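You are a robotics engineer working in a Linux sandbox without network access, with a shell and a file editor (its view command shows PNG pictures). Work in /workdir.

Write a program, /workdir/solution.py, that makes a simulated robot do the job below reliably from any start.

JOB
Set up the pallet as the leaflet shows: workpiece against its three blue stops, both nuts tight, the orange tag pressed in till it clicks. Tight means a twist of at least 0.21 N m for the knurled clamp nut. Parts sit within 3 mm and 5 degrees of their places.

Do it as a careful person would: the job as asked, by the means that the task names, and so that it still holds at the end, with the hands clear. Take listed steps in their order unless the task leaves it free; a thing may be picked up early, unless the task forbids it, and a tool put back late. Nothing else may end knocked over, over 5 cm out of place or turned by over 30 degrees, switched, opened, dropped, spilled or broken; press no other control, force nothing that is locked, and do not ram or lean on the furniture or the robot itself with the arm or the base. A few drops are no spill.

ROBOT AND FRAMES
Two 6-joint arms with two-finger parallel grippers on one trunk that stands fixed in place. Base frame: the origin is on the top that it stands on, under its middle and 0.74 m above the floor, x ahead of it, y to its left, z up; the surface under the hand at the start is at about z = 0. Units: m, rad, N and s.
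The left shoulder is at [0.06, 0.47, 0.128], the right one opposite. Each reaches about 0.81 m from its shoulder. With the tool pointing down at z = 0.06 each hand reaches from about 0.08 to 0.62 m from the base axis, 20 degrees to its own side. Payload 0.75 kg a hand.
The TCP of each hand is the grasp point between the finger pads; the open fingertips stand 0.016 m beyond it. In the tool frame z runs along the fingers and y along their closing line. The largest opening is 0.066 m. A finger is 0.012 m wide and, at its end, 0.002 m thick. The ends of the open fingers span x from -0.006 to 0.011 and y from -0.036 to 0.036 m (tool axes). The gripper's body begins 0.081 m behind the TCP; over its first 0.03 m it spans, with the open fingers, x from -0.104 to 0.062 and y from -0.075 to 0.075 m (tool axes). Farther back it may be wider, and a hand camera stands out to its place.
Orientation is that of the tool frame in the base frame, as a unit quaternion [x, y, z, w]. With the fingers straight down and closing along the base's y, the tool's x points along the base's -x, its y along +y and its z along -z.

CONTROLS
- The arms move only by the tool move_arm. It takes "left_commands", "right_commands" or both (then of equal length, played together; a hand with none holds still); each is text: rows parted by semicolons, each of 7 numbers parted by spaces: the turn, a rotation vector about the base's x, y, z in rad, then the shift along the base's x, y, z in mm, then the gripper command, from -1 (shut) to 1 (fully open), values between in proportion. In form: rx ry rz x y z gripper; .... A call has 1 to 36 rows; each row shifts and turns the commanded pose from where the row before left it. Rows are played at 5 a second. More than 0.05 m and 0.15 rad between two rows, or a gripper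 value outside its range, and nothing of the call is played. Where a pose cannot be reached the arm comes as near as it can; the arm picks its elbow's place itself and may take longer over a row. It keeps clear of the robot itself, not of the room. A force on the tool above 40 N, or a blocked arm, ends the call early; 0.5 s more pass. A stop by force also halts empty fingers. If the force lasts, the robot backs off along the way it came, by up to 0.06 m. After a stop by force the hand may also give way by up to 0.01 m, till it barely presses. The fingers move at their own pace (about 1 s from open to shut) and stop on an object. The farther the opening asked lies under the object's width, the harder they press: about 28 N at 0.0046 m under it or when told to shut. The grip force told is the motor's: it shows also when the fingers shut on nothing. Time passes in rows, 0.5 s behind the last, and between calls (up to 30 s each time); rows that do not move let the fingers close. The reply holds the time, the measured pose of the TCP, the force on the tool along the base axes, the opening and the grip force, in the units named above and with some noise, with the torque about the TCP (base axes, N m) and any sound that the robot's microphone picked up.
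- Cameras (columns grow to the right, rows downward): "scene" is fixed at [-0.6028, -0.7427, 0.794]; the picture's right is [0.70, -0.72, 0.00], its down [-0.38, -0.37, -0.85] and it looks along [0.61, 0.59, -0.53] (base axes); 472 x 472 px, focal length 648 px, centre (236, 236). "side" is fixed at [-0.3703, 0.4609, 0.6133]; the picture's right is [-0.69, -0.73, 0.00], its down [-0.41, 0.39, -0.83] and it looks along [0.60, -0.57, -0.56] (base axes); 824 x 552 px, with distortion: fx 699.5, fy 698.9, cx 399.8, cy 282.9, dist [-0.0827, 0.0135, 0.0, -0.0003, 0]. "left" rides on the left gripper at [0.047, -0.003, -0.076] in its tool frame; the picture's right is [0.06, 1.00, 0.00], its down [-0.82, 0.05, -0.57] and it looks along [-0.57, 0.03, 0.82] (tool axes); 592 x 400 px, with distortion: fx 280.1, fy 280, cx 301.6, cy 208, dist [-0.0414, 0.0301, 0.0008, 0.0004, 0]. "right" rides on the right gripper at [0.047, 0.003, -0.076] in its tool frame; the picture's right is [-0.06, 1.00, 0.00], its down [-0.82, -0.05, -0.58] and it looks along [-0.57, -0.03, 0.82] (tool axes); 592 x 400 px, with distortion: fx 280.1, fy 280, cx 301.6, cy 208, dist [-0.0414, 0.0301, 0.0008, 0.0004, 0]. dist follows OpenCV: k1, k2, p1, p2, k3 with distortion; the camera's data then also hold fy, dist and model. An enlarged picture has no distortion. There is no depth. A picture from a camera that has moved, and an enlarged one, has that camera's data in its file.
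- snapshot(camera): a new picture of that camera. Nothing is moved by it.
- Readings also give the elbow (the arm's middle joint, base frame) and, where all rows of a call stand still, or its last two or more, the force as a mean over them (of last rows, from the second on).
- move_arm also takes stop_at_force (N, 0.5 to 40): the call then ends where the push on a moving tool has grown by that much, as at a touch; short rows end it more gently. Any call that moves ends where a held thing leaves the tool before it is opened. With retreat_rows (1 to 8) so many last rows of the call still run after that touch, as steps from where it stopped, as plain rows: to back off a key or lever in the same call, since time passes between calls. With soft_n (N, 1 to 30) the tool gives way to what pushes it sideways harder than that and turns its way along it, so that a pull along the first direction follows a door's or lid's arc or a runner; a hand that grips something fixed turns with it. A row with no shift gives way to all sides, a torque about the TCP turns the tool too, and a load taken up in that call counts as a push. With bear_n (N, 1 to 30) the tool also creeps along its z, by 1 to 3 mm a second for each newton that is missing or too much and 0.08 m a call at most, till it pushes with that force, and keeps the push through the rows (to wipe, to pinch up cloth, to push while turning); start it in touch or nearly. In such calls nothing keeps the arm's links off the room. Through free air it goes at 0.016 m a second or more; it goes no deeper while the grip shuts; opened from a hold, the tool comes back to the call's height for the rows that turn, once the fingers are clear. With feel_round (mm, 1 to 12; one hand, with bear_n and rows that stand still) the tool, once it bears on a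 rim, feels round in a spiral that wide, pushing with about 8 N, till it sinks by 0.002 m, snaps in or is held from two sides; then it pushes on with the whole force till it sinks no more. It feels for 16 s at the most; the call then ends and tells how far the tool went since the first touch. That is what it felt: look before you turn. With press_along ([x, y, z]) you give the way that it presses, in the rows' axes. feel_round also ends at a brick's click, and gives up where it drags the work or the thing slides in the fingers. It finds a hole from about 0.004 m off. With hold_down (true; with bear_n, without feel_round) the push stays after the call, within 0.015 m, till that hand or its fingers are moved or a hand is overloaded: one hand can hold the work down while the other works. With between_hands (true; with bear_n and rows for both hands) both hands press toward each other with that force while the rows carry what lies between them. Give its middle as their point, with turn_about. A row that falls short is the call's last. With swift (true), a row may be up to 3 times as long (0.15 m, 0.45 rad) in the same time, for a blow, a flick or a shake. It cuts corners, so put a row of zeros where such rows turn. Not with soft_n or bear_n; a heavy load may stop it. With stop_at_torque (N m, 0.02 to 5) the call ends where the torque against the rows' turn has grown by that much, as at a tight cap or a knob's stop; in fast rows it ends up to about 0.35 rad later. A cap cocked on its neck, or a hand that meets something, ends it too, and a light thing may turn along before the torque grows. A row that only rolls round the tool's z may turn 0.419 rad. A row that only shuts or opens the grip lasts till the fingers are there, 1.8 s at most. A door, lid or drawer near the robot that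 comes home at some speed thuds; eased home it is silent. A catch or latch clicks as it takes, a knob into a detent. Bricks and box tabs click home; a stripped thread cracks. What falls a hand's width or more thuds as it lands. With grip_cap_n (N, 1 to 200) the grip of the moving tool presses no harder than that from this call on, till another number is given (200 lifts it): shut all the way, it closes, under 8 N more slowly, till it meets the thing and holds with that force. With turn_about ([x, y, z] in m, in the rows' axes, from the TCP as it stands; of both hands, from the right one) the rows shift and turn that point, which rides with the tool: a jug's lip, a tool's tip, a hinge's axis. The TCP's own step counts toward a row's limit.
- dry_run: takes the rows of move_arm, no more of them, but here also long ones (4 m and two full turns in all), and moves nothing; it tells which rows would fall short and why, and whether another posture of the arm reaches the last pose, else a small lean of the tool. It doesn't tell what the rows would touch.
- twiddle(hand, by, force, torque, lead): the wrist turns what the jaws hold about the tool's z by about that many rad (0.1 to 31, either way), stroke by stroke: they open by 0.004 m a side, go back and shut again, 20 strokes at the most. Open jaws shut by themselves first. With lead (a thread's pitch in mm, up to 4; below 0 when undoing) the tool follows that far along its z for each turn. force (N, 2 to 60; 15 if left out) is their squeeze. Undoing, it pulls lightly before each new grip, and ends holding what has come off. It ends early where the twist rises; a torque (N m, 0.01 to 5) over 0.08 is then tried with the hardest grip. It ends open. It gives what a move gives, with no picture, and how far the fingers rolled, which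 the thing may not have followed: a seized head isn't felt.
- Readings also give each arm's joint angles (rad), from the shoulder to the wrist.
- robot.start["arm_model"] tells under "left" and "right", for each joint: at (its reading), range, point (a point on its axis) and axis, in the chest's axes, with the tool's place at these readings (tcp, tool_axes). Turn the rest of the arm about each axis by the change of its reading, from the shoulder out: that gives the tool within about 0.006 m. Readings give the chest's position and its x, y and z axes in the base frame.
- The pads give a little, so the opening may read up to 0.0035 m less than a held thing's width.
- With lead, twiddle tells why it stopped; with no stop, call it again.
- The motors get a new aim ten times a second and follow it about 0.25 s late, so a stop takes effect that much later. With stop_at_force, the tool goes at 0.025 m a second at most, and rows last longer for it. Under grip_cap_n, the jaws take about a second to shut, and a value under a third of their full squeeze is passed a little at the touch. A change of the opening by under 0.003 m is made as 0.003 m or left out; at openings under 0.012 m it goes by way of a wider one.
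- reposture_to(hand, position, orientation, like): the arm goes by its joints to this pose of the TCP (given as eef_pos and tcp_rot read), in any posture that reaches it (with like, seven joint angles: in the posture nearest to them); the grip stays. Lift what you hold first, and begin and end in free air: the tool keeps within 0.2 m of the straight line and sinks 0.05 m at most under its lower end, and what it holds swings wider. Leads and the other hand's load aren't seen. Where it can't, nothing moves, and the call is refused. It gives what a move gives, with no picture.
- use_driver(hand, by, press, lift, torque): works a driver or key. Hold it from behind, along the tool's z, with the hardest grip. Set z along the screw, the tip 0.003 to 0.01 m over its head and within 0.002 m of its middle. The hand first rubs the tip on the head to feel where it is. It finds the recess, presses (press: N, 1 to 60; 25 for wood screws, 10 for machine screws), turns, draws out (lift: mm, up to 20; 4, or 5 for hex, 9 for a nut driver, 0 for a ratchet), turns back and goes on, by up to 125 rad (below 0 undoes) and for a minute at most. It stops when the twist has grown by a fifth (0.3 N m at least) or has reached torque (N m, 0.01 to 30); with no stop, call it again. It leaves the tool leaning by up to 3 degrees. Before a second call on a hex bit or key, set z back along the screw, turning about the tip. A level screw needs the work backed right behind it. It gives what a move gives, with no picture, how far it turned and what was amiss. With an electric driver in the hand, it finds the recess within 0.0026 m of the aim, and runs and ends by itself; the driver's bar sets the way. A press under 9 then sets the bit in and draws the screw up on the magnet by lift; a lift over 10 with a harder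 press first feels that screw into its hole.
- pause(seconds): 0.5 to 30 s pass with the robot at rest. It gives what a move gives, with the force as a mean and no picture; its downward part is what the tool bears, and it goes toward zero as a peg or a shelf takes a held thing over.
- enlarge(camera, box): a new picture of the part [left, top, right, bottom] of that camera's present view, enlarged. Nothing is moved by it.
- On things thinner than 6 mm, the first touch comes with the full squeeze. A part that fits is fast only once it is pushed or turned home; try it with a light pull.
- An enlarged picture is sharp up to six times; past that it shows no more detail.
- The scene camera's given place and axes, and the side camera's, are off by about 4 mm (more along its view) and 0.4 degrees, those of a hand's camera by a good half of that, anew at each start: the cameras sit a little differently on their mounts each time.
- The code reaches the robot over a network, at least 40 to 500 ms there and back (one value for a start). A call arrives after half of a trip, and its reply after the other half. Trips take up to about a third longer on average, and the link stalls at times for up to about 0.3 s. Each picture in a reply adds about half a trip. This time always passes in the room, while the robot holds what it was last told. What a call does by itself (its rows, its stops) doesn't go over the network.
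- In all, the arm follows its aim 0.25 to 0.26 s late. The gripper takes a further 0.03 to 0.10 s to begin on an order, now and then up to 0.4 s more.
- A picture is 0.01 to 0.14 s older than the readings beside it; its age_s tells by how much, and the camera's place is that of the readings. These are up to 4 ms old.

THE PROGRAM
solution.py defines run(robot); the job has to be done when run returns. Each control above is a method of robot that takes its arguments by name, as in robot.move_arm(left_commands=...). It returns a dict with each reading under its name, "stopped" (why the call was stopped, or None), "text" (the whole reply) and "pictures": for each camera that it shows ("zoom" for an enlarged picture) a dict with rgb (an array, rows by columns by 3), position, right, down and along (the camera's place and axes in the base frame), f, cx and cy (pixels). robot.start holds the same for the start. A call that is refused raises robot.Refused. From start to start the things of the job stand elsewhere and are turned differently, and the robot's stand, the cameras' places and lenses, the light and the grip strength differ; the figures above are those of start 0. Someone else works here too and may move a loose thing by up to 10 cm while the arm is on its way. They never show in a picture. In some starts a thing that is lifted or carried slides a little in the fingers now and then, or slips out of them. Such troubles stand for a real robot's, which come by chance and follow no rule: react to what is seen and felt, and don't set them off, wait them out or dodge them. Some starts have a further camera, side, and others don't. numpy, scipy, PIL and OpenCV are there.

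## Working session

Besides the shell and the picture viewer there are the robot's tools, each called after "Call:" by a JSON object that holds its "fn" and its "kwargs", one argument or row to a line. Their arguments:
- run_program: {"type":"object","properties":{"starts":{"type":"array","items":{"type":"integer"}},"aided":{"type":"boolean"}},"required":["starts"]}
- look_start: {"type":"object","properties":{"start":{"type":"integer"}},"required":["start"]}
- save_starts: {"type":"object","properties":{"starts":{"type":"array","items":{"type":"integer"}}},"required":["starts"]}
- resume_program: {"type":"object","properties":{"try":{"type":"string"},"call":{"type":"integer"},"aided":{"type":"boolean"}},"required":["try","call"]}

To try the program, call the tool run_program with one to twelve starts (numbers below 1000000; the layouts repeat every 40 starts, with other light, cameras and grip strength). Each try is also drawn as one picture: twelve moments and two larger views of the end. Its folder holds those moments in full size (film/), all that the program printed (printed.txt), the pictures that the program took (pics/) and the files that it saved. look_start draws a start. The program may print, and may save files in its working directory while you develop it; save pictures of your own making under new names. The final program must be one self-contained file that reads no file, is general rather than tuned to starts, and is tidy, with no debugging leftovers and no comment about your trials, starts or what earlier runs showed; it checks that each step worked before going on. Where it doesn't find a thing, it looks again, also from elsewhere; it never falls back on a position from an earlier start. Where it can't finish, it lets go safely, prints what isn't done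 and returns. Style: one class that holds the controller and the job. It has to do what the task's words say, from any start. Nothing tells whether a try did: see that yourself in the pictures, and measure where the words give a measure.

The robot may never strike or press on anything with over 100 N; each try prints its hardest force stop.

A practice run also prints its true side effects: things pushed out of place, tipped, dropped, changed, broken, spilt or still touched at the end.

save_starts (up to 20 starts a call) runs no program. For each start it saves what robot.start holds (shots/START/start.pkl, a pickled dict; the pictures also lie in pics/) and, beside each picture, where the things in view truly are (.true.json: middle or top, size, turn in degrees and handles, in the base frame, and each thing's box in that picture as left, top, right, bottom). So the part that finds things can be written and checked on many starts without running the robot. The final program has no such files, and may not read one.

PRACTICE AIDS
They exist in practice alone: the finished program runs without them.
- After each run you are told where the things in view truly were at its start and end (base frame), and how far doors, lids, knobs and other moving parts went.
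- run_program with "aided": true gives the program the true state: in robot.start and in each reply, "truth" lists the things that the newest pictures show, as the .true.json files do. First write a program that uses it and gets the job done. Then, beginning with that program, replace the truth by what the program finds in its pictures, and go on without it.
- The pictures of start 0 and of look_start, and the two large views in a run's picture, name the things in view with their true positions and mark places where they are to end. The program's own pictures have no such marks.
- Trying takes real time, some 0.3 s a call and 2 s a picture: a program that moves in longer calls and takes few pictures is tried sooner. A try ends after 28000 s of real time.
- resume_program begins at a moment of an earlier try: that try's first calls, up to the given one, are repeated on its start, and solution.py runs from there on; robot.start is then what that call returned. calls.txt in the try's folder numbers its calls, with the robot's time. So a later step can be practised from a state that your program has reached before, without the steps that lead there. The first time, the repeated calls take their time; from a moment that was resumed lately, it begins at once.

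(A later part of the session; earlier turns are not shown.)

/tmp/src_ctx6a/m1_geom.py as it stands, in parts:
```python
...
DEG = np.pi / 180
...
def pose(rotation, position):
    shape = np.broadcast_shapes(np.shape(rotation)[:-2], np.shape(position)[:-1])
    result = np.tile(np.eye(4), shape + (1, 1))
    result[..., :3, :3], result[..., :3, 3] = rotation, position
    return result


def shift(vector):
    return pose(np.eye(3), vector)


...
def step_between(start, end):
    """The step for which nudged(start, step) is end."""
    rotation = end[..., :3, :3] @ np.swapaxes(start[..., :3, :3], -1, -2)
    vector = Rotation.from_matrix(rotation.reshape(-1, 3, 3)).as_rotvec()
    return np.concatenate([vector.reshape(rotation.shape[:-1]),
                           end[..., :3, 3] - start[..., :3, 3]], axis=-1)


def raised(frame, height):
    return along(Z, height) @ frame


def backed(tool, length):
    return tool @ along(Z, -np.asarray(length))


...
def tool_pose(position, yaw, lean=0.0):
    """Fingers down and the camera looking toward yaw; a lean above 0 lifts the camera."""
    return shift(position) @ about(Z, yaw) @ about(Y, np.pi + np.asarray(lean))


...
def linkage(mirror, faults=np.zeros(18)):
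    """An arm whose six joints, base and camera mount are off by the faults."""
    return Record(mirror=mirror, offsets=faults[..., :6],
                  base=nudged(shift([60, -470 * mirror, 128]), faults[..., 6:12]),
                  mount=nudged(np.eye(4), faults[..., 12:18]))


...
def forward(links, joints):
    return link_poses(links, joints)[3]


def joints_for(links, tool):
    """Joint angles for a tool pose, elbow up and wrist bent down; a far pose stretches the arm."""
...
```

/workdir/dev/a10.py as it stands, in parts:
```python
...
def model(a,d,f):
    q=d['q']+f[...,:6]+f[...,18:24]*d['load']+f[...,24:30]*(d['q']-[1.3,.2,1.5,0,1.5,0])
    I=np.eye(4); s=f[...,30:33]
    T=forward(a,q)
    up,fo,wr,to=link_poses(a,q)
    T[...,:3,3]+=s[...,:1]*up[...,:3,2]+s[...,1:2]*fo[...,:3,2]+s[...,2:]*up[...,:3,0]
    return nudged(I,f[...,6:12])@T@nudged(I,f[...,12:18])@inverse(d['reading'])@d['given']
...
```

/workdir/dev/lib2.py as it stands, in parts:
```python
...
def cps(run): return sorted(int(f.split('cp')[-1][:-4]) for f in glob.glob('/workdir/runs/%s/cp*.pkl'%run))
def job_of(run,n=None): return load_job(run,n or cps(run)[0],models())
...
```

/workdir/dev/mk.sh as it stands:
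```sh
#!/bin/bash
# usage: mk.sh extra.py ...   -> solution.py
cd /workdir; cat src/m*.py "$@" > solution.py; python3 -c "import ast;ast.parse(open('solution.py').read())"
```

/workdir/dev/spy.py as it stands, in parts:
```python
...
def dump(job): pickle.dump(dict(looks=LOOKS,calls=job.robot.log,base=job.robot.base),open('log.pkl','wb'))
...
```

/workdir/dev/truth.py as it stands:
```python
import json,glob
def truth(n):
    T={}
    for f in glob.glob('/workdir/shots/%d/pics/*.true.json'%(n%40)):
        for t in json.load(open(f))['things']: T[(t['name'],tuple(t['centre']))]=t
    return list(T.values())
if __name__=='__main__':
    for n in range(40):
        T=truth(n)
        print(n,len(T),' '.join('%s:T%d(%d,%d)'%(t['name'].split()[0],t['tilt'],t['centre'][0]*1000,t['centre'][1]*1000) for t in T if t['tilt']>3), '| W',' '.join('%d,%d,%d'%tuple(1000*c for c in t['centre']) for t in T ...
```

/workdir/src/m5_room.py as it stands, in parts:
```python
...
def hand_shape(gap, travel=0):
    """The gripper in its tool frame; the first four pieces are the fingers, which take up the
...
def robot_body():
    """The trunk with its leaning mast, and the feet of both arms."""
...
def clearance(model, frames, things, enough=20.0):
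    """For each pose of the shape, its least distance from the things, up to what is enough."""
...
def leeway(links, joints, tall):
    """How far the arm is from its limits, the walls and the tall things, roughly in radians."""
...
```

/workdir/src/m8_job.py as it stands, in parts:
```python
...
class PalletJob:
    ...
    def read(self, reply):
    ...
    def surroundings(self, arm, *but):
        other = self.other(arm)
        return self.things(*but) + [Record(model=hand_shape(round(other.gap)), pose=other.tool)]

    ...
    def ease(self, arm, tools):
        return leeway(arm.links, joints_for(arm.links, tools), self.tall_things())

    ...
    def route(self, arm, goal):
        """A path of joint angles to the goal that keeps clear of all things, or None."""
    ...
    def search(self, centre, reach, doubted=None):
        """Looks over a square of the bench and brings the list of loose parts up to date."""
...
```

```bash
cd /workdir; python3 - <<'E'
import pickle,numpy as np
exec(open('/workdir/dev/lib2.py').read())
np.set_printoptions(precision=3,suppress=True,linewidth=200)
J=job_of('033_start23')
for a in J.arms:
    print(a.name,a.links.offsets,step_between(a.plain.base,a.links.base),step_between(np.eye(4),a.links.mount),len(a.sightings))
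    for q,c,w in a.sightings:
        print('  ',q,step_between(forward(a.plain,q)@a.lens,c)*[57,57,57,1,1,1])
print(J.pallet.pose)
E
head -20 runs/033_start23/trace.txt | cut -c1-200
```

```text
left [-0.863 -0.008  0.005  0.009  0.01   0.094] [   0.006    0.003    0.002 -381.381 -111.432    1.169] [-0.003  0.003 -0.     0.223  1.187 -2.006] 7
   [ 1.426  0.495  1.021 -0.057  1.633  1.902] [ 0.295  0.633  0.001  2.58  -1.202  3.189]
   [ 1.524  0.576  1.033 -0.084  1.518  1.353] [0.339 0.454 0.025 0.224 2.625 2.731]
   [ 1.116  0.132  1.693  0.357  1.096 -1.051] [  1.66    2.163  -0.449  11.301 -10.265   2.93 ]
   [ 1.148  0.696  0.878  0.428  1.587 -1.615] [  2.525   0.675  -0.509  -0.585 -12.23    4.447]
   [ 1.033  0.622  0.898  0.197  1.732 -2.061] [  1.436   0.116  -0.181   4.248 -20.141   3.604]
   [ 0.825  0.295  1.34   0.223  1.64  -2.121] [  1.918   0.27   -0.141  15.193 -24.135   5.875]
   [ 1.629  0.063  1.734 -0.316  1.505  2.075] [  -0.434   -0.815   89.463  -15.977 -293.014    4.265]
right [ 0.839 -0.    -0.002  0.035  0.038  0.048] [ -0.001   0.003   0.002 332.501 215.859   0.103] [ 0.     0.001  0.     1.235 -0.217 -0.434] 8
   [ 1.271  0.643  0.902 -0.003  1.592 -2.214] [ -1.205   2.653  -9.313  14.2   -27.605  -0.664]
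   [ 0.998  0.446  1.106  0.228  1.772 -2.195] [ -1.223   2.639  -8.797  -1.185 -33.963   1.015]
   [ 1.107 -0.222  1.99   0.228  1.109 -0.741] [ -0.762   3.82   -9.121 -20.249 -16.045   1.096]
   [ 1.63   0.163  1.554 -0.168  1.468  1.797] [ -1.551   1.917 -10.055   2.596   4.355   2.587]
   [ 1.39   0.528  1.001 -0.025  1.625  2.284] [-1.42   2.663 -9.4   17.43  -9.053  2.045]
   [ 0.688 -0.797  2.484  0.248  1.284 -1.032] [  0.581   3.721  -8.971 -41.062  -8.413   0.712]
   [ 0.323 -0.342  2.122  0.184  1.351 -1.466] [  1.494   3.124  -9.172 -40.911 -21.635  -2.026]
   [ 0.822  0.212  1.403  0.104  1.712 -2.634] [ -0.387   2.802  -9.279 -11.158 -36.621  -0.881]
[[  0.629  -0.777  -0.    136.135]
 [  0.777   0.629  -0.    132.271]
 [  0.     -0.      1.     24.   ]
 [  0.      0.      0.      1.   ]]
52 t107 found strap [257.74  -5.35  19.  ] [0. 0. 1.] 0.74 0.92
52 t107 found strap [282.94 -95.24  19.01] [0. 0. 1.] 0.8 0.95
52 t107 found stop pin [ 24.44 239.48  37.  ] [-0. -0.  1.] 0.83 0.55
52 t107 found stop pin [-10.64 269.74  37.  ] [-0.  0.  1.] 0.73 0.55
52 t107 found stop pin [-124.88  199.53   28.  ] [ 0. -0.  1.] 0.85 0.69
52 t107 found rest pad [-70.86 199.07  26.5 ] [0. 0. 1.] 0.87 0.66
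52 t107 found rest pad [106.4  240.81   8.5 ] [ 0. -0. -1.] 0.65 0.43
52 t107 found rest pad [-75.32 316.86  17.5 ] [-0.  0.  1.] 0.72 0.54
52 t107 found datum ball [-40.88 234.41  27.  ] [0. 0. 1.] 0.79 0.46
52 t107 found tag [ -5.92 203.9   28.  ] [0. 0. 1.] 0.85 0.79
52 t107 found nut [194.44 -27.15  12.  ] [0. 0. 1.] 0.6 0.14
52 t107 found nut [ 300.54 -125.23   25.  ] [ 0. -0.  1.] 0.77 0.45
52 t107 found heel post [-15.41 334.05  40.  ] [0. 0. 1.] 0.83 0.46
52 t107 found heel post [ 57.54 229.22  31.09] [ 0.02 -0.01  1.  ] 0.69 0.17
52 t107 found workpiece [343.56 -14.56  36.51] [-0. -0.  1.] 0.71 0.97
52 t107 found washer [183.18 -87.32  25.75] [ 0. -0.  1.] 0.77 0.89
52 t107 found washer [ 252.94 -165.48   25.75] [ 0. -0.  1.] 0.74 0.82
52 t107 leaflet [320.44 191.66] 46.802840460272655 [7, 8] 17
52 t107 CP survey
52 t107 choice left 4.7 [[ 0.   -0.   -1.  ] [ 1.41 -1.41 18.5 ]] [[  0.    -0.    -1.  ] [-73.81 315.54  30.5 ]]
```

```bash
cd /workdir
for s in 2 4 5 7 10 17 18 32; do echo "== $s"; grep -E "mishap|!!" runs/033_start$s/trace.txt | grep -v "torque\|heard" | cut -c1-150 | head -8; grep -E "twist|snug|done nut" runs/033_start$s/trace.txt | awk '{ if ($3=="twist") printf "%s ", $4; else if ($3=="snug") printf "| "; else printf "DONE\n"}'; done
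```

```text
== 2
88 t167 CP mishap the rest pad has shifted in the fingers
153 t265 CP mishap the rest pad has shifted in the fingers
| 0.27 0.28 0.37 DONE
| 0.21 0.2 0.22 0.29 0.38 DONE
== 4
124 t256 !! stopped in row 6 (left hand): the held thing left the tool; the commanded pose is now the measured one
124 t256 CP mishap the left arm stopped: stopped in row 6 (left hand): the held thing left the tool; the commanded pose is now the measured one
285 t598 CP mishap the left arm stopped: stopped in row 7 (left hand): the held thing left the tool; the commanded pose is now the measured one
313 t651 !! stopped in row 6 (left hand): the held thing left the tool; the commanded pose is now the measured one
313 t651 CP mishap the left arm stopped: stopped in row 6 (left hand): the held thing left the tool; the commanded pose is now the measured one
335 t693 CP mishap no clear way for the left arm
338 t706 CP mishap no clear way for the left arm
340 t712 CP mishap no clear way for the left arm
| 0.1 0.25 0.25 0.3 0.26 0.31 0.23 0.18 0.22 0.23 0.48 DONE
| 0.2 0.3 0.28 0.03 0.22 0.29 0.22 0.46 DONE
== 5
300 t471 CP mishap the datum ball won't go in
360 t538 CP mishap the datum ball won't go in
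945 t1419 CP mishap the tag won't click home
959 t1447 CP mishap the tag won't click home
973 t1476 CP mishap the tag won't click home
987 t1504 CP mishap the tag won't click home
1001 t1532 CP mishap the tag won't click home
1015 t1561 CP mishap the tag won't click home
| 0.14 0.19 0.21 0.26 0.33 0.44 DONE
| 0.19 0.16 0.21 0.28 0.33 0.42 DONE
== 7
101 t207 CP mishap the left arm stopped: stopped in row 8 (left hand): the held thing left the tool; the commanded pose is now the measured one
209 t413 CP mishap the rest pad does not sit right
426 t756 CP mishap the stop pin won't go in
620 t1026 CP mishap the left arm stopped: stopped in row 9 (left hand): the held thing left the tool; the commanded pose is now the measured one
| 0.25 0.32 0.22 0.26 0.27 0.34 0.54 DONE
| 0.25 0.25 0.37 DONE
== 10
421 t594 !! right hand out of reach, approached as far as the arm can: row 1 (row 1: the arm would meet the robot's body; short by 0.005 m and 0.017 r
422 t595 !! right hand out of reach, approached as far as the arm can: row 1 (row 1: the arm would meet the robot's body; short by 0.005 m and 0.0 rad
423 t596 !! right hand out of reach, approached as far as the arm can: row 2 (row 2: the arm would meet the robot's body; short by 0.01 m and 0.0 rad)
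424 t597 !! right hand out of reach, approached as far as the arm can: row 2 (row 2: the arm would meet the robot's body; short by 0.009 m and 0.0 rad
425 t598 !! right hand out of reach, approached as far as the arm can: row 2 (row 2: the arm would meet the robot's body; short by 0.009 m and 0.0 rad
426 t599 !! right hand out of reach, approached as far as the arm can: row 2 (row 2: the arm would meet the robot's body; short by 0.009 m and 0.0 rad
427 t600 !! right hand out of reach, approached as far as the arm can: row 2 (row 2: the arm would meet the robot's body; short by 0.009 m and 0.0 rad
429 t603 CP mishap the washer is not in the grip
| 0.32 0.4 DONE
| 0.17 0.29 0.26 0.21 0.2 0.31 0.2 0.35 DONE
== 17
179 t308 CP mishap the rest pad has shifted in the fingers
183 t319 CP mishap the rest pad is not where it was
216 t392 !! stopped in row 8 (right hand): the held thing left the tool; the commanded pose is now the measured one
216 t392 CP mishap the right arm stopped: stopped in row 8 (right hand): the held thing left the tool; the commanded pose is now the measured one
| -0.03 0.17 0.2 0.21 0.27 0.26 0.09 0.19 0.24 0.25 0.44 DONE
| 0.23 0.2 0.17 0.11 0.13 0.32 0.26 0.27 0.21 0.1 0.18 0.28 0.3 0.18 0.14 0.07 0.22 0.19 0.27 0.25 0.24 0.26 0.14 0.17 0.19 0.09 0.12 0.35 DONE
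== 18
761 t1301 CP mishap the tag won't click home
775 t1331 CP mishap the tag won't click home
789 t1362 CP mishap the tag won't click home
803 t1392 CP mishap the tag won't click home
817 t1423 CP mishap the tag won't click home
833 t1456 CP mishap the tag won't click home
847 t1487 CP mishap the tag won't click home
862 t1518 CP mishap the tag won't click home
| 0.14 0.21 0.24 0.26 0.37 DONE
| 0.24 0.29 0.29 0.3 0.18 0.22 0.26 0.35 DONE
== 32
223 t352 CP mishap the stop pin won't go in
937 t1476 CP mishap the tag won't go in
992 t1549 CP mishap the tag won't go in
1046 t1614 CP mishap the tag won't go in
1111 t1700 CP mishap the tag won't go in
1165 t1766 CP mishap the tag won't go in
| 0.31 0.38 DONE
| 0.26 0.27 0.31 0.29 0.26 0.17 0.46 DONE
```

```bash
cd /workdir; for s in 1 8 11; do echo "== $s"; grep -E "mishap|!!|putdown|handover" runs/033_start$s/trace.txt | cut -c1-170 | head -24; done
```

```text
== 1
104 t173 putdown [308.15  12.39  32.7 ] 34.26692456238192
105 t179 !! stopped in row 10 (left hand): the held thing left the tool; the commanded pose is now the measured one
105 t179 CP mishap the left arm stopped: stopped in row 10 (left hand): the held thing left the tool; the commanded pose is now the measured one
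144 t246 !! left hand out of reach, approached as far as the arm can: row 2 (row 2: the arm would meet the robot's body; short by 0.003 m and 0.0 rad)
146 t248 !! left hand out of reach, approached as far as the arm can: row 2 (row 2: the arm would meet the robot's body; short by 0.005 m and 0.0 rad)
147 t249 !! left hand out of reach, approached as far as the arm can: row 2 (row 2: the arm would meet the robot's body; short by 0.005 m and 0.0 rad)
148 t250 !! left hand out of reach, approached as far as the arm can: row 2 (row 2: the arm would meet the robot's body; short by 0.005 m and 0.0 rad)
149 t251 !! left hand out of reach, approached as far as the arm can: row 2 (row 2: the arm would meet the robot's body; short by 0.004 m and 0.0 rad)
150 t252 !! left hand out of reach, approached as far as the arm can: row 2 (row 2: the arm would meet the robot's body; short by 0.005 m and 0.0 rad)
151 t253 !! left hand out of reach, approached as far as the arm can: row 2 (row 2: the arm would meet the robot's body; short by 0.004 m and 0.0 rad)
152 t254 !! left hand out of reach, approached as far as the arm can: row 3 (row 3: the arm would meet the robot's body; short by 0.004 m and 0.0 rad)
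160 t264 !! left hand out of reach, approached as far as the arm can: row 2 (row 2: the arm would meet the robot's body; short by 0.004 m and 0.0 rad)
161 t265 !! left hand out of reach, approached as far as the arm can: row 2 (row 2: the arm would meet the robot's body; short by 0.004 m and 0.0 rad)
163 t266 !! left hand out of reach, approached as far as the arm can: row 1 (row 1: the arm would meet the robot's body; short by 0.012 m and 0.017 rad)
164 t267 !! left hand out of reach, approached as far as the arm can: row 2 (row 2: the arm would meet the robot's body; short by 0.005 m and 0.0 rad)
165 t268 !! left hand out of reach, approached as far as the arm can: row 2 (row 2: the arm would meet the robot's body; short by 0.005 m and 0.0 rad)
166 t269 !! left hand out of reach, approached as far as the arm can: row 2 (row 2: the arm would meet the robot's body; short by 0.005 m and 0.0 rad)
167 t270 !! left hand out of reach, approached as far as the arm can: row 2 (row 2: the arm would meet the robot's body; short by 0.005 m and 0.0 rad)
168 t271 !! left hand out of reach, approached as far as the arm can: row 2 (row 2: the arm would meet the robot's body; short by 0.005 m and 0.0 rad)
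169 t273 !! left hand out of reach, approached as far as the arm can: row 3 (row 3: the arm would meet the robot's body; short by 0.003 m and 0.0 rad)
175 t279 !! left hand out of reach, approached as far as the arm can: row 2 (row 2: the arm would meet the robot's body; short by 0.007 m and 0.0 rad)
176 t280 !! left hand out of reach, approached as far as the arm can: row 2 (row 2: the arm would meet the robot's body; short by 0.008 m and 0.0 rad)
177 t281 !! left hand out of reach, approached as far as the arm can: row 2 (row 2: the arm would meet the robot's body; short by 0.005 m and 0.0 rad)
178 t282 !! left hand out of reach, approached as far as the arm can: row 2 (row 2: the arm would meet the robot's body; short by 0.006 m and 0.0 rad)
== 8
102 t202 CP mishap the rest pad is not in the grip
135 t283 CP mishap the rest pad is not in the grip
== 11
121 t254 handover 8.1 [127.58 -57.02 181.45] [[-0.    0.   -1.  ] [-1.    1.73 18.5 ]]
122 t260 !! heard: thud | stopped in row 12 (left hand): the held thing left the tool; the commanded pose is now the measured one
122 t260 CP mishap the left arm stopped: stopped in row 12 (left hand): the held thing left the tool; the commanded pose is now the measured one
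135 t282 CP mishap no way to take what looks like a rest pad
242 t499 CP mishap no rest pad is to be seen
261 t539 CP mishap no clear way for the right arm
297 t606 CP mishap no way to take what looks like a rest pad
406 t837 CP mishap no rest pad is to be seen
503 t1041 CP mishap no way to take what looks like a rest pad
612 t1263 CP mishap no rest pad is to be seen
650 t1342 CP mishap no way to take what looks like a rest pad
757 t1550 CP mishap no rest pad is to be seen
```

```bash
cd /workdir; show(){ awk -v a=$2 -v b=$3 '$1>=a && $1<=b' runs/033_start$1/trace.txt | grep -v " pallet \| refit " | cut -c1-140; }; echo == 5; show 5 250 400 | head -32; echo == 32; show 32 185 250 | head -14; show 32 885 940|head -16; echo == 7; show 7 395 450| head -14; echo; tail -3 runs/033_start8/trace.txt | cut -c1-400
```

```text
== 5
258 t426 peck datum ball [ 0.43 -0.4 ] [-0.14 -0.24 -2.45] [4.0, 1.8, 6.2]
260 t428 hold [ 3.5   0.21 20.43] [-0.18 -0.02 -0.98]
267 t436 peck datum ball [-0.11 -0.47] [-0.63  0.3  -1.73] [4.9, 0.6, 5.0]
269 t438 hold [ 3.42  0.19 20.64] [-0.18 -0.02 -0.98]
275 t445 peck datum ball [-0.56 -0.15] [-0.7   0.11 -1.15] [0.1, 0.5, 13.0]
277 t446 hold [ 3.45  0.18 20.5 ] [-0.18 -0.02 -0.98]
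283 t454 peck datum ball [-0.06 -0.03] [-0.46 -0.46 -2.96] [3.6, 0.2, 7.1]
285 t455 hold [ 3.5   0.19 20.35] [-0.18 -0.02 -0.98]
291 t462 peck datum ball [0.24 0.2 ] [-0.07 -1.03 -2.33] [4.3, 0.3, 6.8]
293 t464 hold [ 3.49  0.17 20.34] [-0.18 -0.02 -0.98]
298 t469 peck datum ball [-0.24 -0.11] [ 0.35 -0.02 -2.75] [2.2, 3.2, 5.0]
300 t471 hold [ 3.43  0.18 20.5 ] [-0.18 -0.02 -0.98]
300 t471 CP mishap the datum ball won't go in
303 t475 hold [ 3.5   0.2  20.66] [-0.21 -0.02 -0.98]
303 t475 placing right 2.1 [[-0.49 -0.85 -0.21] [ 0.12  0.17 -0.98]]
305 t478 hold [ 3.66  0.18 20.33] [-0.21 -0.02 -0.98]
312 t486 peck datum ball [-0.21 -0.42] [-0.83 -1.04 -2.84] [2.2, 2.3, 5.6]
314 t488 hold [ 3.36  0.14 21.36] [-0.22 -0.02 -0.97]
323 t499 peck datum ball [-0.05 -0.03] [-1.03 -1.52 -2.5 ] [1.0, 2.0, 3.4]
325 t500 hold [ 3.39  0.14 21.2 ] [-0.22 -0.02 -0.98]
330 t506 peck datum ball [0.15 0.07] [ 0.07 -1.19 -2.05] [0.3, 3.1, 4.8]
332 t508 hold [ 3.3   0.11 21.46] [-0.22 -0.02 -0.97]
341 t518 peck datum ball [-0.33  0.08] [-0.58 -1.55 -3.8 ] [1.2, 2.2, 3.6]
343 t520 hold [ 3.36  0.09 21.31] [-0.22 -0.02 -0.98]
350 t528 peck datum ball [0.24 0.52] [-0.51 -1.33 -2.31] [1.6, 3.2, 4.1]
352 t530 hold [ 3.35  0.1  21.19] [-0.21 -0.02 -0.98]
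358 t536 peck datum ball [-0.17 -0.18] [-0.08 -0.72 -2.83] [1.6, 3.0, 5.2]
360 t538 hold [ 3.32  0.11 21.24] [-0.22 -0.02 -0.98]
360 t538 CP mishap the datum ball won't go in
363 t542 hold [ 3.24  0.1  21.33] [-0.2  -0.02 -0.98]
363 t542 placing right 1.8 [[-0.63  0.75 -0.2 ] [ 0.12 -0.17 -0.98]]
365 t547 hold [ 3.27  0.05 21.28] [-0.2  -0.01 -0.98]
== 32
185 t304 hold [ 6.51 -0.06 29.19] [-0.18  0.   -0.98]
195 t317 peck stop pin [2.36 0.6 ] [-0.86  1.99 -1.47] [2.0, -1.1, 7.4]
197 t319 hold [ 6.51 -0.05 29.12] [-0.18  0.   -0.98]
209 t335 peck stop pin [ 1.42 -0.5 ] [-0.69  0.28 -1.98] [0.1, -3.0, 7.4]
211 t337 hold [ 6.27 -0.06 29.29] [-0.17 -0.   -0.99]
221 t350 peck stop pin [0.39 0.48] [ 1.11  0.54 -2.33] [0.6, -1.8, 8.0]
223 t352 hold [ 6.29 -0.06 29.18] [-0.17  0.   -0.99]
223 t352 CP mishap the stop pin won't go in
226 t357 hold [ 6.32 -0.06 29.04] [-0.16  0.   -0.99]
226 t357 placing left 0.7 [[-0.09  0.98 -0.16] [ 0.02 -0.16 -0.99]]
228 t359 hold [ 6.39 -0.05 28.83] [-0.16  0.   -0.99]
243 t379 peck stop pin [-0.71 -1.06] [ 0.38  0.51 -2.22] [-0.9, -4.5, 6.9]
245 t381 hold [ 6.31 -0.06 29.17] [-0.17  0.   -0.99]
894 t1425 peck tag [-0.18 -0.37] [-0.4  -1.95 -2.96] [0.0, 2.6, 4.3]
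896 t1426 hold [ 0.07 -0.25 20.57] [ 0.17 -0.   -0.99]
901 t1433 peck tag [0.14 0.39] [-0.78 -1.06 -3.25] [2.3, 2.7, 5.2]
903 t1435 hold [ 0.11 -0.17 20.48] [ 0.17 -0.   -0.99]
908 t1441 peck tag [-0.21  0.35] [-1.14 -1.74 -3.54] [1.2, 1.8, 2.9]
910 t1443 hold [ 0.1  -0.17 20.53] [ 0.17 -0.   -0.99]
916 t1451 peck tag [-0.13  0.27] [-0.52 -0.99 -2.53] [2.8, 2.7, 5.2]
918 t1453 hold [ 0.13 -0.16 20.49] [ 0.17 -0.   -0.99]
924 t1460 peck tag [ 0.08 -0.48] [-0.9  -0.84 -3.59] [1.6, 3.8, 4.6]
926 t1462 hold [ 0.12 -0.16 20.53] [ 0.17 -0.   -0.99]
935 t1474 peck tag [-0.27  0.33] [ 0.14 -1.7  -3.19] [0.6, 4.3, 4.9]
937 t1476 hold [ 0.13 -0.17 20.54] [ 0.17 -0.   -0.99]
937 t1476 CP mishap the tag won't go in
940 t1480 hold [ 0.06 -0.18 20.66] [ 0.17 -0.   -0.99]
940 t1480 placing right 1.0 [[-0.85  0.49  0.17] [-0.14  0.08 -0.99]]
== 7
401 t730 peck stop pin [-0.39 -1.16] [-0.41  0.81 -2.02] [-0.4, -3.8, 6.7]
403 t732 hold [ 4.97  0.07 29.16] [-0.16 -0.   -0.99]
413 t743 peck stop pin [-0.23 -0.38] [ 0.15  0.99 -3.16] [-0.7, -3.1, 4.4]
415 t744 hold [ 4.08  0.06 29.2 ] [-0.11 -0.   -0.99]
424 t754 peck stop pin [-0.64  0.25] [ 0.56 -0.07 -1.94] [-0.4, -0.8, 5.7]
426 t756 hold [ 3.35  0.09 29.5 ] [-0.08 -0.01 -1.  ]
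426 t756 CP mishap the stop pin won't go in
429 t759 hold [ 3.37  0.08 29.34] [-0.07 -0.01 -1.  ]
429 t759 placing left 1.0 [[-1.    0.   -0.07] [ 0.07 -0.01 -1.  ]]
431 t763 hold [ 3.39  0.08 29.32] [-0.07 -0.01 -1.  ]
443 t775 peck stop pin [1.1  0.32] [ 0.27  0.9  -1.94] [1.0, -1.5, 4.5]
445 t777 hold [ 3.39  0.07 29.36] [-0.08 -0.01 -1.  ]

134 t282 grip left rest pad 10 0.0 26.0
135 t283 CP mishap the rest pad is not in the grip
138 t293  1386, in search|    self.add_parts(views)|    ~~~~~~~~~~~~~~^^^^^^^|  File "solution.py", line 1368, in add_parts|    for part in find_parts([self.models[name] for name in names], views, self.things()):|                ~~~~~~~~~~^^^^^^^^^^^^^^^^^^^^^^^^^^^^^^^^^^^^^^^^^^^^^^^^^^^^^^^^^^^^^|  File "solution.py", line 995, in find_parts|    points = colour_cloud(colour, views, labels, (2, 
```

```bash
cd /workdir; cat > dev/t_map.py <<'E'

import re,pickle
def run(robot):
    out=[]
    for name,m in (('left',-1),('right',1)):
        r=robot.start
        here=pose(Rotation.from_quat(r[name+'_tcp_rot']).as_matrix(),np.array(r[name+'_eef_pos'])*1000)
        links=linkage(m)
        for y in (-130,-100,-70,-40,0,40,80,120):
            for yaw in range(0,360,45):
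              for lean,z in ((0,45),(0,90)) if y in(-70,0) else ((0,45),):
                poses=[tool_pose([230,y,150],yaw*DEG,lean)]+[tool_pose([x,y,z],yaw*DEG,lean) for x in range(230,19,-7)]
                q=joints_for(links,np.array(poses))
                if abs(q[:,5]).max()>2.95 or q[:,2].min()<.6: continue
                q0=joints_for(links,here)
                mids=list(forward(links,q0+(q[0]-q0)*np.array([.34,.67])[:,None]))
                poses=mids+poses
                rows=[];p=here
                for n in poses:
                    s=step_between(p,n);p=n; rows.append(' '.join('%.5f'%v for v in (*s,1)))
                try: t=robot.dry_run(**{name+'_commands':';'.join(rows)})['text']
                except robot.Refused as e: t='REF '+str(e)
                out.append((name,y,yaw,z,np.array(poses),t))
    pickle.dump(out,open('map.pkl','wb'))
    print(len(out)); print(out[20][-1][:600])
E
dev/mk.sh dev/t_map.py
```

```text
(no output)
```

Call:
{"fn": "run_program", "kwargs": {
  "starts": [1]
}}

```text
start 1: the program ran to its end; ended at 13 s after 98 calls; force stops 0; side effects: none; picture: runs/034_start1/film.png
truly, at the start (base frame, m): grid pallet middle [0.145, -0.04, 0.047], turned -90.0 degrees; rest pad middle [0.14, 0.254, 0.013], turned 175.0 degrees; rest pad middle [0.106, 0.175, 0.022], turned -90.0 degrees; rest pad middle [0.106, 0.129, 0.022], turned -90.0 degrees; stop pin middle [0.278, 0.215, 0.022], turned 4.0 degrees; stop pin middle [0.203, 0.097, 0.022], turned 154.0 degrees; stop pin middle [0.198, 0.129, 0.031], turned -90.0 degrees; heel post middle [0.237, 0.287, 0.009], turned -179.0 degrees; heel post middle [0.244, 0.175, 0.038], turned -90.0 degrees; datum ball middle [0.152, 0.221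, 0.031], turned -90.0 degrees; datum ball middle [0.152, 0.175, 0.031], turned -90.0 degrees; aluminium workpiece middle [0.246, -0.303, 0.025], turned -104.0 degrees; strap clamp middle [0.155, -0.26, 0.019], turned -104.0 degrees; thick washer middle [0.096, -0.212, 0.023], turned -104.0 degrees; strap clamp middle [0.146, -0.298, 0.019], turned -104.0 degrees; thick washer middle [0.071, -0.313, 0.023], turned -104.0 degrees
truly, at the end (base frame, m): grid pallet middle [0.145, -0.04, 0.047], turned -90.0 degrees; rest pad middle [0.14, 0.254, 0.013], turned 175.0 degrees; rest pad middle [0.106, 0.175, 0.022], turned -90.0 degrees; rest pad middle [0.106, 0.129, 0.022], turned -90.0 degrees; stop pin middle [0.278, 0.215, 0.022], turned 4.0 degrees; stop pin middle [0.203, 0.097, 0.022], turned 154.0 degrees; stop pin middle [0.198, 0.129, 0.031], turned -90.0 degrees; heel post middle [0.237, 0.287, 0.009], turned -179.0 degrees; heel post middle [0.244, 0.175, 0.038], turned -90.0 degrees; datum ball middle [0.152, 0.221, 0.031], turned -90.0 degrees; datum ball middle [0.152, 0.175, 0.031], turned -90.0 degrees; aluminium workpiece middle [0.246, -0.303, 0.025], turned -104.0 degrees; strap clamp middle [0.155, -0.26, 0.019], turned -104.0 degrees; thick washer middle [0.096, -0.212, 0.023], turned -104.0 degrees; strap clamp middle [0.146, -0.298, 0.019], turned -104.0 degrees; thick washer middle [0.071, -0.313, 0.023], turned -104.0 degrees
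98
left hand would fall short: row 29, 30, 31, 32, 33, 34 (row 29: the arm would meet the robot's body; short by 0.005 m and 0.0 rad; no clear posture reaches the last pose from here)
```

```bash
cd /workdir; cat > dev/e11.py <<'E'
import pickle,re
exec(open('/workdir/dev/lib2.py').read())
out=pickle.load(open('runs/034_start1/map.pkl','rb'))
body=robot_body()[:1]; hand=hand_shape(66)
for name,y,yaw,z,poses,t in out:
    m=re.search(r'row (\d+): ([^;]*); short by ([\d.]+)',t)
    if not m: print(name,y,yaw,z,'none',t[:60]); continue
    k=int(m.group(1))-1; p=shift([float(m.group(3))*1000,0,0])@poses[k]
    if 'body' in m.group(2): print(name,y,yaw,z,'x=%.0f'%p[0,3],'clr %.0f'%clearance(hand,p,body,99.)[0],'ease %.2f'%leeway(linkage(-1 if name=='left' else 1),joints_for(linkage(-1 if name=='left' else 1),p),body),end=' | ')
    else: print(name,y,yaw,z,m.group(2)[:12],end=' | ')
E
python3 dev/e11.py | fold -w 4000
```

```text
left -40 0 45 x=64 clr -2 ease 0.23 | left -40 45 45 x=86 clr -0 ease 0.35 | left -40 135 45 x=84 clr -4 ease 0.34 | left -40 180 45 x=81 clr -7 ease 0.33 | left -40 225 45 x=83 clr -4 ease 0.34 | left -40 270 45 x=82 clr -8 ease 0.33 | left -40 315 45 x=57 clr -2 ease 0.20 | left 0 0 45 x=70 clr -4 ease 0.24 | left 0 0 90 x=55 clr -4 ease 0.24 | left 0 45 45 x=84 clr -1 ease 0.33 | left 0 45 90 x=61 clr -1 ease 0.28 | left 0 135 45 x=79 clr -7 ease 0.30 | left 0 135 90 x=55 clr -4 ease 0.24 | left 0 180 45 x=106 clr -8 ease 0.46 | left 0 180 90 x=92 clr -6 ease 0.46 | left 0 225 45 x=78 clr -7 ease 0.29 | left 0 225 90 x=55 clr -4 ease 0.24 | left 0 270 45 x=91 clr -9 ease 0.37 | left 0 270 90 x=70 clr -3 ease 0.33 | left 0 315 45 x=84 clr -1 ease 0.33 | left 0 315 90 x=60 clr -1 ease 0.27 | left 40 0 45 x=64 clr -2 ease 0.31 | left 40 45 45 x=55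 clr -3 ease 0.25 | left 40 135 45 x=86 clr -3 ease 0.44 | left 40 180 45 x=94 clr -0 ease 0.48 | left 40 225 45 x=78 clr -7 ease 0.39 | left 40 270 45 x=81 clr -5 ease 0.41 | left 40 315 45 x=84 clr -2 ease 0.42 | left 80 0 45 x=48 clr -1 ease 0.31 | left 80 45 45 none every row is in reach
left 80 135 45 x=50 clr -7 ease 0.32 | left 80 180 45 x=47 clr -1 ease 0.30 | left 80 225 45 x=80 clr -6 ease 0.43 | left 80 270 45 none every row is in reach
left 80 315 45 x=44 clr -8 ease 0.29 | left 120 0 45 none every row is in reach
left 120 45 45 none every row is in reach
left 120 135 45 none every row is in reach
left 120 180 45 none every row is in reach
left 120 225 45 none every row is in reach
left 120 270 45 none every row is in reach
left 120 315 45 none every row is in reach
right -130 0 45 none every row is in reach
right -130 45 45 none every row is in reach
right -130 90 45 none every row is in reach
right -130 135 45 none every row is in reach
right -130 180 45 none every row is in reach
right -130 225 45 none every row is in reach
right -130 315 45 none every row is in reach
right -100 0 45 none every row is in reach
right -100 45 45 none every row is in reach
right -100 90 45 none every row is in reach
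right -100 135 45 x=62 clr -5 ease 0.44 | right -100 180 45 none every row is in reach
right -100 225 45 none every row is in reach
right -100 315 45 none every row is in reach
right -70 0 45 x=54 clr -2 ease 0.32 | right -70 0 90 x=28 clr -3 ease 0.25 | right -70 45 45 x=61 clr -6 ease 0.36 | right -70 45 90 x=37 clr -2 ease 0.31 | right -70 90 45 none every row is in reach
right -70 90 90 none every row is in reach
right -70 135 45 x=84 clr -5 ease 0.50 | right -70 135 90 x=69 clr -5 ease 0.49 | right -70 180 45 x=53 clr -7 ease 0.31 | right -70 180 90 x=26 clr -3 ease 0.24 | right -70 225 45 x=62 clr -5 ease 0.37 | right -70 225 90 x=40 clr -3 ease 0.32 | right -70 315 45 x=31 clr -2 ease 0.18 | right -70 315 90 none every row is in reach
right -40 0 45 x=64 clr -2 ease 0.31 | right -40 45 45 x=86 clr -0 ease 0.44 | right -40 90 45 x=83 clr -5 ease 0.42 | right -40 135 45 x=80 clr -5 ease 0.40 | right -40 180 45 x=93 clr -0 ease 0.48 | right -40 225 45 x=86 clr -3 ease 0.44 | right -40 315 45 x=55 clr -3 ease 0.25 | right 0 0 45 x=71 clr -3 ease 0.25 | right 0 0 90 x=55 clr -4 ease 0.24 | right 0 45 45 x=85 clr -1 ease 0.33 | right 0 45 90 x=61 clr -1 ease 0.28 | right 0 90 45 x=92 clr -8 ease 0.37 | right 0 90 90 x=72 clr -1 ease 0.34 | right 0 135 45 x=79 clr -7 ease 0.30 | right 0 135 90 x=56 clr -4 ease 0.25 | right 0 180 45 x=107 clr -7 ease 0.46 | right 0 180 90 x=92 clr -6 ease 0.46 | right 0 225 45 x=80 clr -8 ease 0.30 | right 0 225 90 x=56 clr -4 ease 0.25 | right 0 315 45 x=86 clr -5 ease 0.34 | right 0 315 90 x=61 clr -1 ease 0.28 | right 40 0 45 x=64 clr -2 ease 0.23 | right 40 45 45 x=57 clr -2 ease 0.20 | right 40 90 45 x=83 clr -8 ease 0.34 | right 40 135 45 x=84 clr -3 ease 0.34 | right 40 180 45 x=87 clr -3 ease 0.36 | right 40 225 45 x=84 clr -4 ease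 0.34 | right 40 315 45 x=87 clr -7 ease 0.36 | 
```

```bash
cd /workdir; python3 - <<'E'
import pickle,glob
exec(open('/workdir/dev/lib2.py').read())
body=robot_body()
for f in sorted(glob.glob('runs/03[0-3]_start*/log.pkl')):
    L=pickle.load(open(f,'rb')); n=0
    for i,(nm,kw,r) in enumerate(L['calls'],1):
        if "robot's body" in r.get('text',''):
            a='left' if 'left_commands' in kw else 'right'; o='right' if a=='left' else 'left'
            T=pose(Rotation.from_quat(r[a+'_tcp_rot']).as_matrix(),np.array(r[a+'_eef_pos'])*1000)
            n+=1
            if n%12==1: print(f[5:17],i,a,np.delete(r[a+'_joint angles'],2),T[:3,3],'x',T[:3,0],'z',T[:3,2],[round(clearance(hand_shape(30),T,[b],99.)[0]) for b in body],np.array(r[o+'_eef_pos'])*1000)
E
```

```text
033_start1/l 144 left [ 1.5   0.52  1.38 -0.21  1.19 -1.61] [134.7 -23.4  68.9] x [ 0.98 -0.04  0.2 ] z [ 0.2  -0.05 -0.98] [3, 99, 99] [ 385.6 -336.1  311.8]
033_start1/l 165 left [ 1.5   0.5   1.41 -0.24  1.15 -1.6 ] [138.4 -22.9  69. ] x [ 0.97 -0.04  0.23] z [ 0.23 -0.08 -0.97] [3, 99, 99] [ 385.2 -336.7  312.4]
033_start1/l 183 left [ 1.52  0.48  1.43 -0.29  1.13 -1.58] [135.1 -24.3  76.6] x [ 0.96 -0.05  0.27] z [ 0.26 -0.11 -0.96] [0, 99, 99] [ 385.1 -336.8  312.9]
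033_start10/ 421 right [ 1.88 -0.44  2.61 -0.15  1.1   2.69] [  40.1 -320.5   59.3] x [-0.73  0.66 -0.18] z [ 0.17 -0.08 -0.98] [99, 18, 99] [393.1 331.7 317.1]
```

```bash
cd /workdir
python3 - <<'E'
import pickle
exec(open('/workdir/dev/lib2.py').read())
for run,n,k in (('033_start8',135,0),('033_start11',261,1),('033_start1',None,0)):
    print(run,cps(run)[-8:])
    n=n or cps(run)[-1]
    J=job_of(run,n); a=J.arms[k]; hand=hand_shape(round(a.gap))
    print(' ',a.joints,a.tool[:3,3],a.tool[:3,2],a.gap,a.grip,a.held and a.held.model.name,'ease',J.ease(a,a.tool))
    for T in (a.tool,raised(a.tool,20),raised(a.tool,60),backed(a.tool,45)):
        print('   ',[(t.model.name,round(c)) for t in J.surroundings(a,a.held) if (c:=clearance(hand,T,[t])[0])<12],round(J.ease(a,T),2))
    print('  route home',J.route(a,a.home) is not None)
E
awk '$1>=100 && $1<=138' runs/033_start8/trace.txt | cut -c1-150 | head -20; tail -12 runs/033_start1/trace.txt | cut -c1-200
```

```text
033_start8 [52, 78, 102, 135]
  [ 1.16 -0.01  2.42  0.21  1.23 -2.86] [ 87.36 302.99  32.36] [-0.37  0.35 -0.86] 25.9 26.0 None ease 0.11742150404590701
    [('rest pad', 3)] 0.12
    [('rest pad', 8)] 0.11
    [] 0.01
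    [] 0.12
  route home True
033_start11 [242, 261, 297, 406, 503, 612, 650, 757]
  [ 2.3   0.34  1.5  -0.35  1.53  2.15] [-146.61 -125.17  132.91] [ 0.45  0.07 -0.89] 65.9 66 None ease 0.4079889200546912
    [] 0.41
    [] 0.41
    [] 0.4
    [] 0.4
  route home False
033_start1 [239, 318, 390, 459, 498, 572, 624, 663]
  [ 0.78  0.16  1.7  -0.03  1.26 -2.33] [342.21 202.27 128.84] [-0.03  0.   -1.  ] 66.0 66 None ease 0.26696456985352524
    [] 0.27
    [] 0.26
    [] 0.24
    [] 0.25
  route home True
101 t200 grip left rest pad 10 0.0 26.0
102 t202 CP mishap the rest pad is not in the grip
119 t245 found rest pad [ 84.46 305.31   8.5 ] [ 0.  0. -1.] 0.87 0.72
128 t268 found rest pad [ 84.57 305.42   8.5 ] [ 0.  0. -1.] 0.84 0.73
128 t268 choice left 15.7 [[  0.     0.5    0.87] [ -0.    -4.27 -18.89]] [[ -0.37   0.34  -0.87] [ 87.71 302.53  32.89]]
130 t276 refit rest pad 0.87 0.66 85 [ 0.01 -0.    0.   -0.32  0.14 -0.35]
132 t278 refit rest pad 0.88 0.66 84 [ 0.01  0.    0.   -0.   -0.04 -0.36]
134 t282 grip left rest pad 10 0.0 26.0
135 t283 CP mishap the rest pad is not in the grip
138 t293  1386, in search|    self.add_parts(views)|    ~~~~~~~~~~~~~~^^^^^^^|  File "solution.py", line 1368, in add_parts|    for part in find_parts
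628 t1119 placing left 1.9 [[ 0.99  0.11 -0.  ] [-0.    0.   -1.  ]]
630 t1124 refit rest pad 0.92 0.65 37 [ 0.13 -0.36 -0.   -0.27  0.05 -0.76]
630 t1124 hold [ 0.88  0.04 19.85] [-0.01 -0.   -1.  ]
631 t1124 pallet 0.96 1698 [-0.05  0.07  0.02  0.27  0.29  0.33]
633 t1126 pallet 0.89 1790 [-0.01 -0.21 -0.01  0.23  0.13  0.3 ]
640 t1134 pallet 0.89 1825 [-0.01 -0.16  0.01 -0.03 -0.16  0.18]
647 t1146 peck rest pad [-0.5  -2.05] [-0.11 -1.45 -1.21] [-2.7, 0.5, 36.4]
649 t1148 refit rest pad 0.32 0.12 30 [-0.09  0.55 -0.02 -0.8  -0.5   0.75]
651 t1148 refit rest pad 0.19 0.12 31 [  4.15 -21.2    1.14   2.63   0.6   -4.41]
651 t1148 putdown [334.04 193.3   33.98] 36.2000195524692
663 t1179 found rest pad [332.92 193.66  17.5 ] [ 0. -0.  1.] 0.73 0.71
663 t1179 CP mishap the rest pad has shifted in the fingers
```

```bash
cd /workdir; python3 - <<'E'
import pickle
exec(open('/workdir/dev/lib2.py').read())
np.set_printoptions(precision=3,suppress=True,linewidth=200)
for s in (1,2,4,5,7,8,10,11,17,18,32):
    J=job_of('033_start%d'%s); o=[]
    for a in J.arms:
        e=np.array([step_between(forward(a.links,q)@a.links.mount@a.lens,c) for q,c,w in a.sightings])
        o.append((len(e),np.round(a.links.offsets*1000).astype(int).tolist(),(a.links.base-a.plain.base)[:3,3].round().astype(int).tolist(),round(e[:,5].std(),1),round(np.degrees(e[:,2].std()),1)))
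    print(s,*o)
import json
print([ (t['name'],t.get('middle')) for t in json.load(open(glob.glob('shots/8/pics/*scene*.true.json')[0]))['things'] if 'pad' in t['name']] if 0 else open(glob.glob('shots/8/pics/*scene*true.json')[0]).read()[:900])
E
grep -n "def show_fit" -A22 dev/lib.py | head -40
```

```text
1 (5, [-25, -4, 1, 49, 40, 8], [2, 1, -1], np.float64(0.3), np.float64(0.0)) (9, [11, 6, -2, 0, -19, 66], [-2, -1, 2], np.float64(0.6), np.float64(0.0))
2 (5, [-15, 1, 1, 48, 27, 26], [0, 2, -1], np.float64(0.5), np.float64(0.0)) (8, [-10, -1, 0, 37, 26, -13], [0, -2, 1], np.float64(0.5), np.float64(0.0))
4 (5, [-11, -5, 0, 17, 23, 10], [2, -1, 0], np.float64(0.2), np.float64(0.0)) (9, [19, -5, -6, -46, -19, -34], [-2, 1, 0], np.float64(0.7), np.float64(0.1))
5 (5, [26, 5, 4, -84, 2, -15], [0, -3, 1], np.float64(0.6), np.float64(0.1)) (7, [21, -4, 17, -70, -7, 14], [0, 3, 0], np.float64(0.7), np.float64(0.1))
7 (6, [-3, -4, 1, 1, -21, -21], [0, 0, 1], np.float64(0.3), np.float64(0.0)) (9, [-7, -2, 5, 25, -25, 7], [0, 0, 1], np.float64(0.6), np.float64(0.0))
8 (5, [3, 1, 0, 6, -4, 10], [0, 0, 1], np.float64(0.2), np.float64(0.0)) (9, [4, -4, 0, -28, 12, -31], [0, 0, 1], np.float64(0.5), np.float64(0.0))
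10 (5, [-5, 3, 1, 16, 20, -28], [0, 1, 0], np.float64(0.4), np.float64(0.0)) (7, [-13, 2, -3, 46, 20, -40], [0, -1, 1], np.float64(0.3), np.float64(0.1))
11 (6, [6, 1, -9, 10, -3, -54], [0, -1, 0], np.float64(0.3), np.float64(0.1)) (8, [1, -1, 7, -42, 35, 47], [0, 1, 2], np.float64(0.6), np.float64(0.1))
17 (7, [-20, 8, 6, 65, -11, -19], [0, 2, 2], np.float64(0.5), np.float64(0.1)) (7, [-13, -8, 0, 39, -11, -3], [0, -2, -1], np.float64(0.2), np.float64(0.0))
18 (7, [-1, 8, -5, 6, -2, 52], [1, -1, 1], np.float64(0.3), np.float64(0.0)) (7, [8, 0, -3, -32, -10, -24], [-1, 1, 0], np.float64(0.3), np.float64(0.0))
32 (7, [-9, -2, -7, 34, 6, -35], [1, 0, 0], np.float64(1.0), np.float64(0.0)) (8, [12, -7, -1, -45, -8, -22], [-1, 0, 1], np.float64(0.4), np.float64(0.0))
{"time_s": 0.0, "things": [{"name": "grid pallet", "centre": [0.145, -0.04, 0.047], "size": [0.22, 0.16, 0.094], "yaw": -90.0, "tilt": 0, "foot_top_z": [0.0, 0.095], "box": [155, 199, 302, 318]}, {"name": "rest pad", "centre": [0.077, 0.293, 0.013], "size": [0.02, 0.02, 0.026], "yaw": 105.0, "tilt": 180, "foot_top_z": [0.0, 0.026], "box": [107, 407, 123, 425]}, {"name": "rest pad", "centre": [0.106, 0.175, 0.022], "size": [0.02, 0.02, 0.026], "yaw": -90.0, "tilt": 0, "foot_top_z": [0.009, 0.035], "box": [153, 333, 167, 349]}, {"name": "rest pad", "centre": [0.108, 0.084, 0.01], "size": [0.02, 0.02, 0.026], "yaw": -4.0, "tilt": 90, "foot_top_z": [-0.004, 0.024], "box": [192, 300, 208, 316]}, {"name": "stop pin", "centre": [0.28, 0.221, 0.022], "size": [0.016, 0.016, 0.044], "yaw": -112.0, "tilt": 0, "foot_top_z": [0.0, 0.044], "box": [54, 292, 68, 312]}, {"name": "stop pin", "centre": [0.
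86:def show_fit(run,calls,name,n=4,size=330,mm=60,out='/tmp/a.png',ret=False):
87-    """crops round the named part, drawn as believed at the next look (carried along with the tool if held)"""
88-    L=load_log(run)['looks']; ims=[]
89-    for k,l in enumerate(L):
90-        if l[0] in calls:
91-            def near(l): return min(range(len(l[2])),key=lambda i:norm(l[2][i][1][:3,3]-l[3][:3,3])+1e6*(l[2][i][0]!=name))
92-            i=near(l); p=l[2][i][1]
93-            if k+1<len(L) and len(L[k+1][2])==len(l[2]):
94-                p=L[k+1][2][i][1]
95-                if abs(L[k+1][4]-l[4])<1 and norm(inverse(l[3])@l[2][i][1]-inverse(L[k+1][3])@p)<8: p=l[3]@inverse(L[k+1][3])@p
96-                elif abs(L[k+1][4]-l[4])>1: p=l[2][i][1]
97-            im=crop(l[1],Record(model=models()[name],pose=p),size=size,mm=mm); cv2.putText(im,str(l[0]),(5,20),0,.6,(255,255,0),2); ims.append(im)
98-    if ret: return ims
99-    save(tile(ims,n),out)
```

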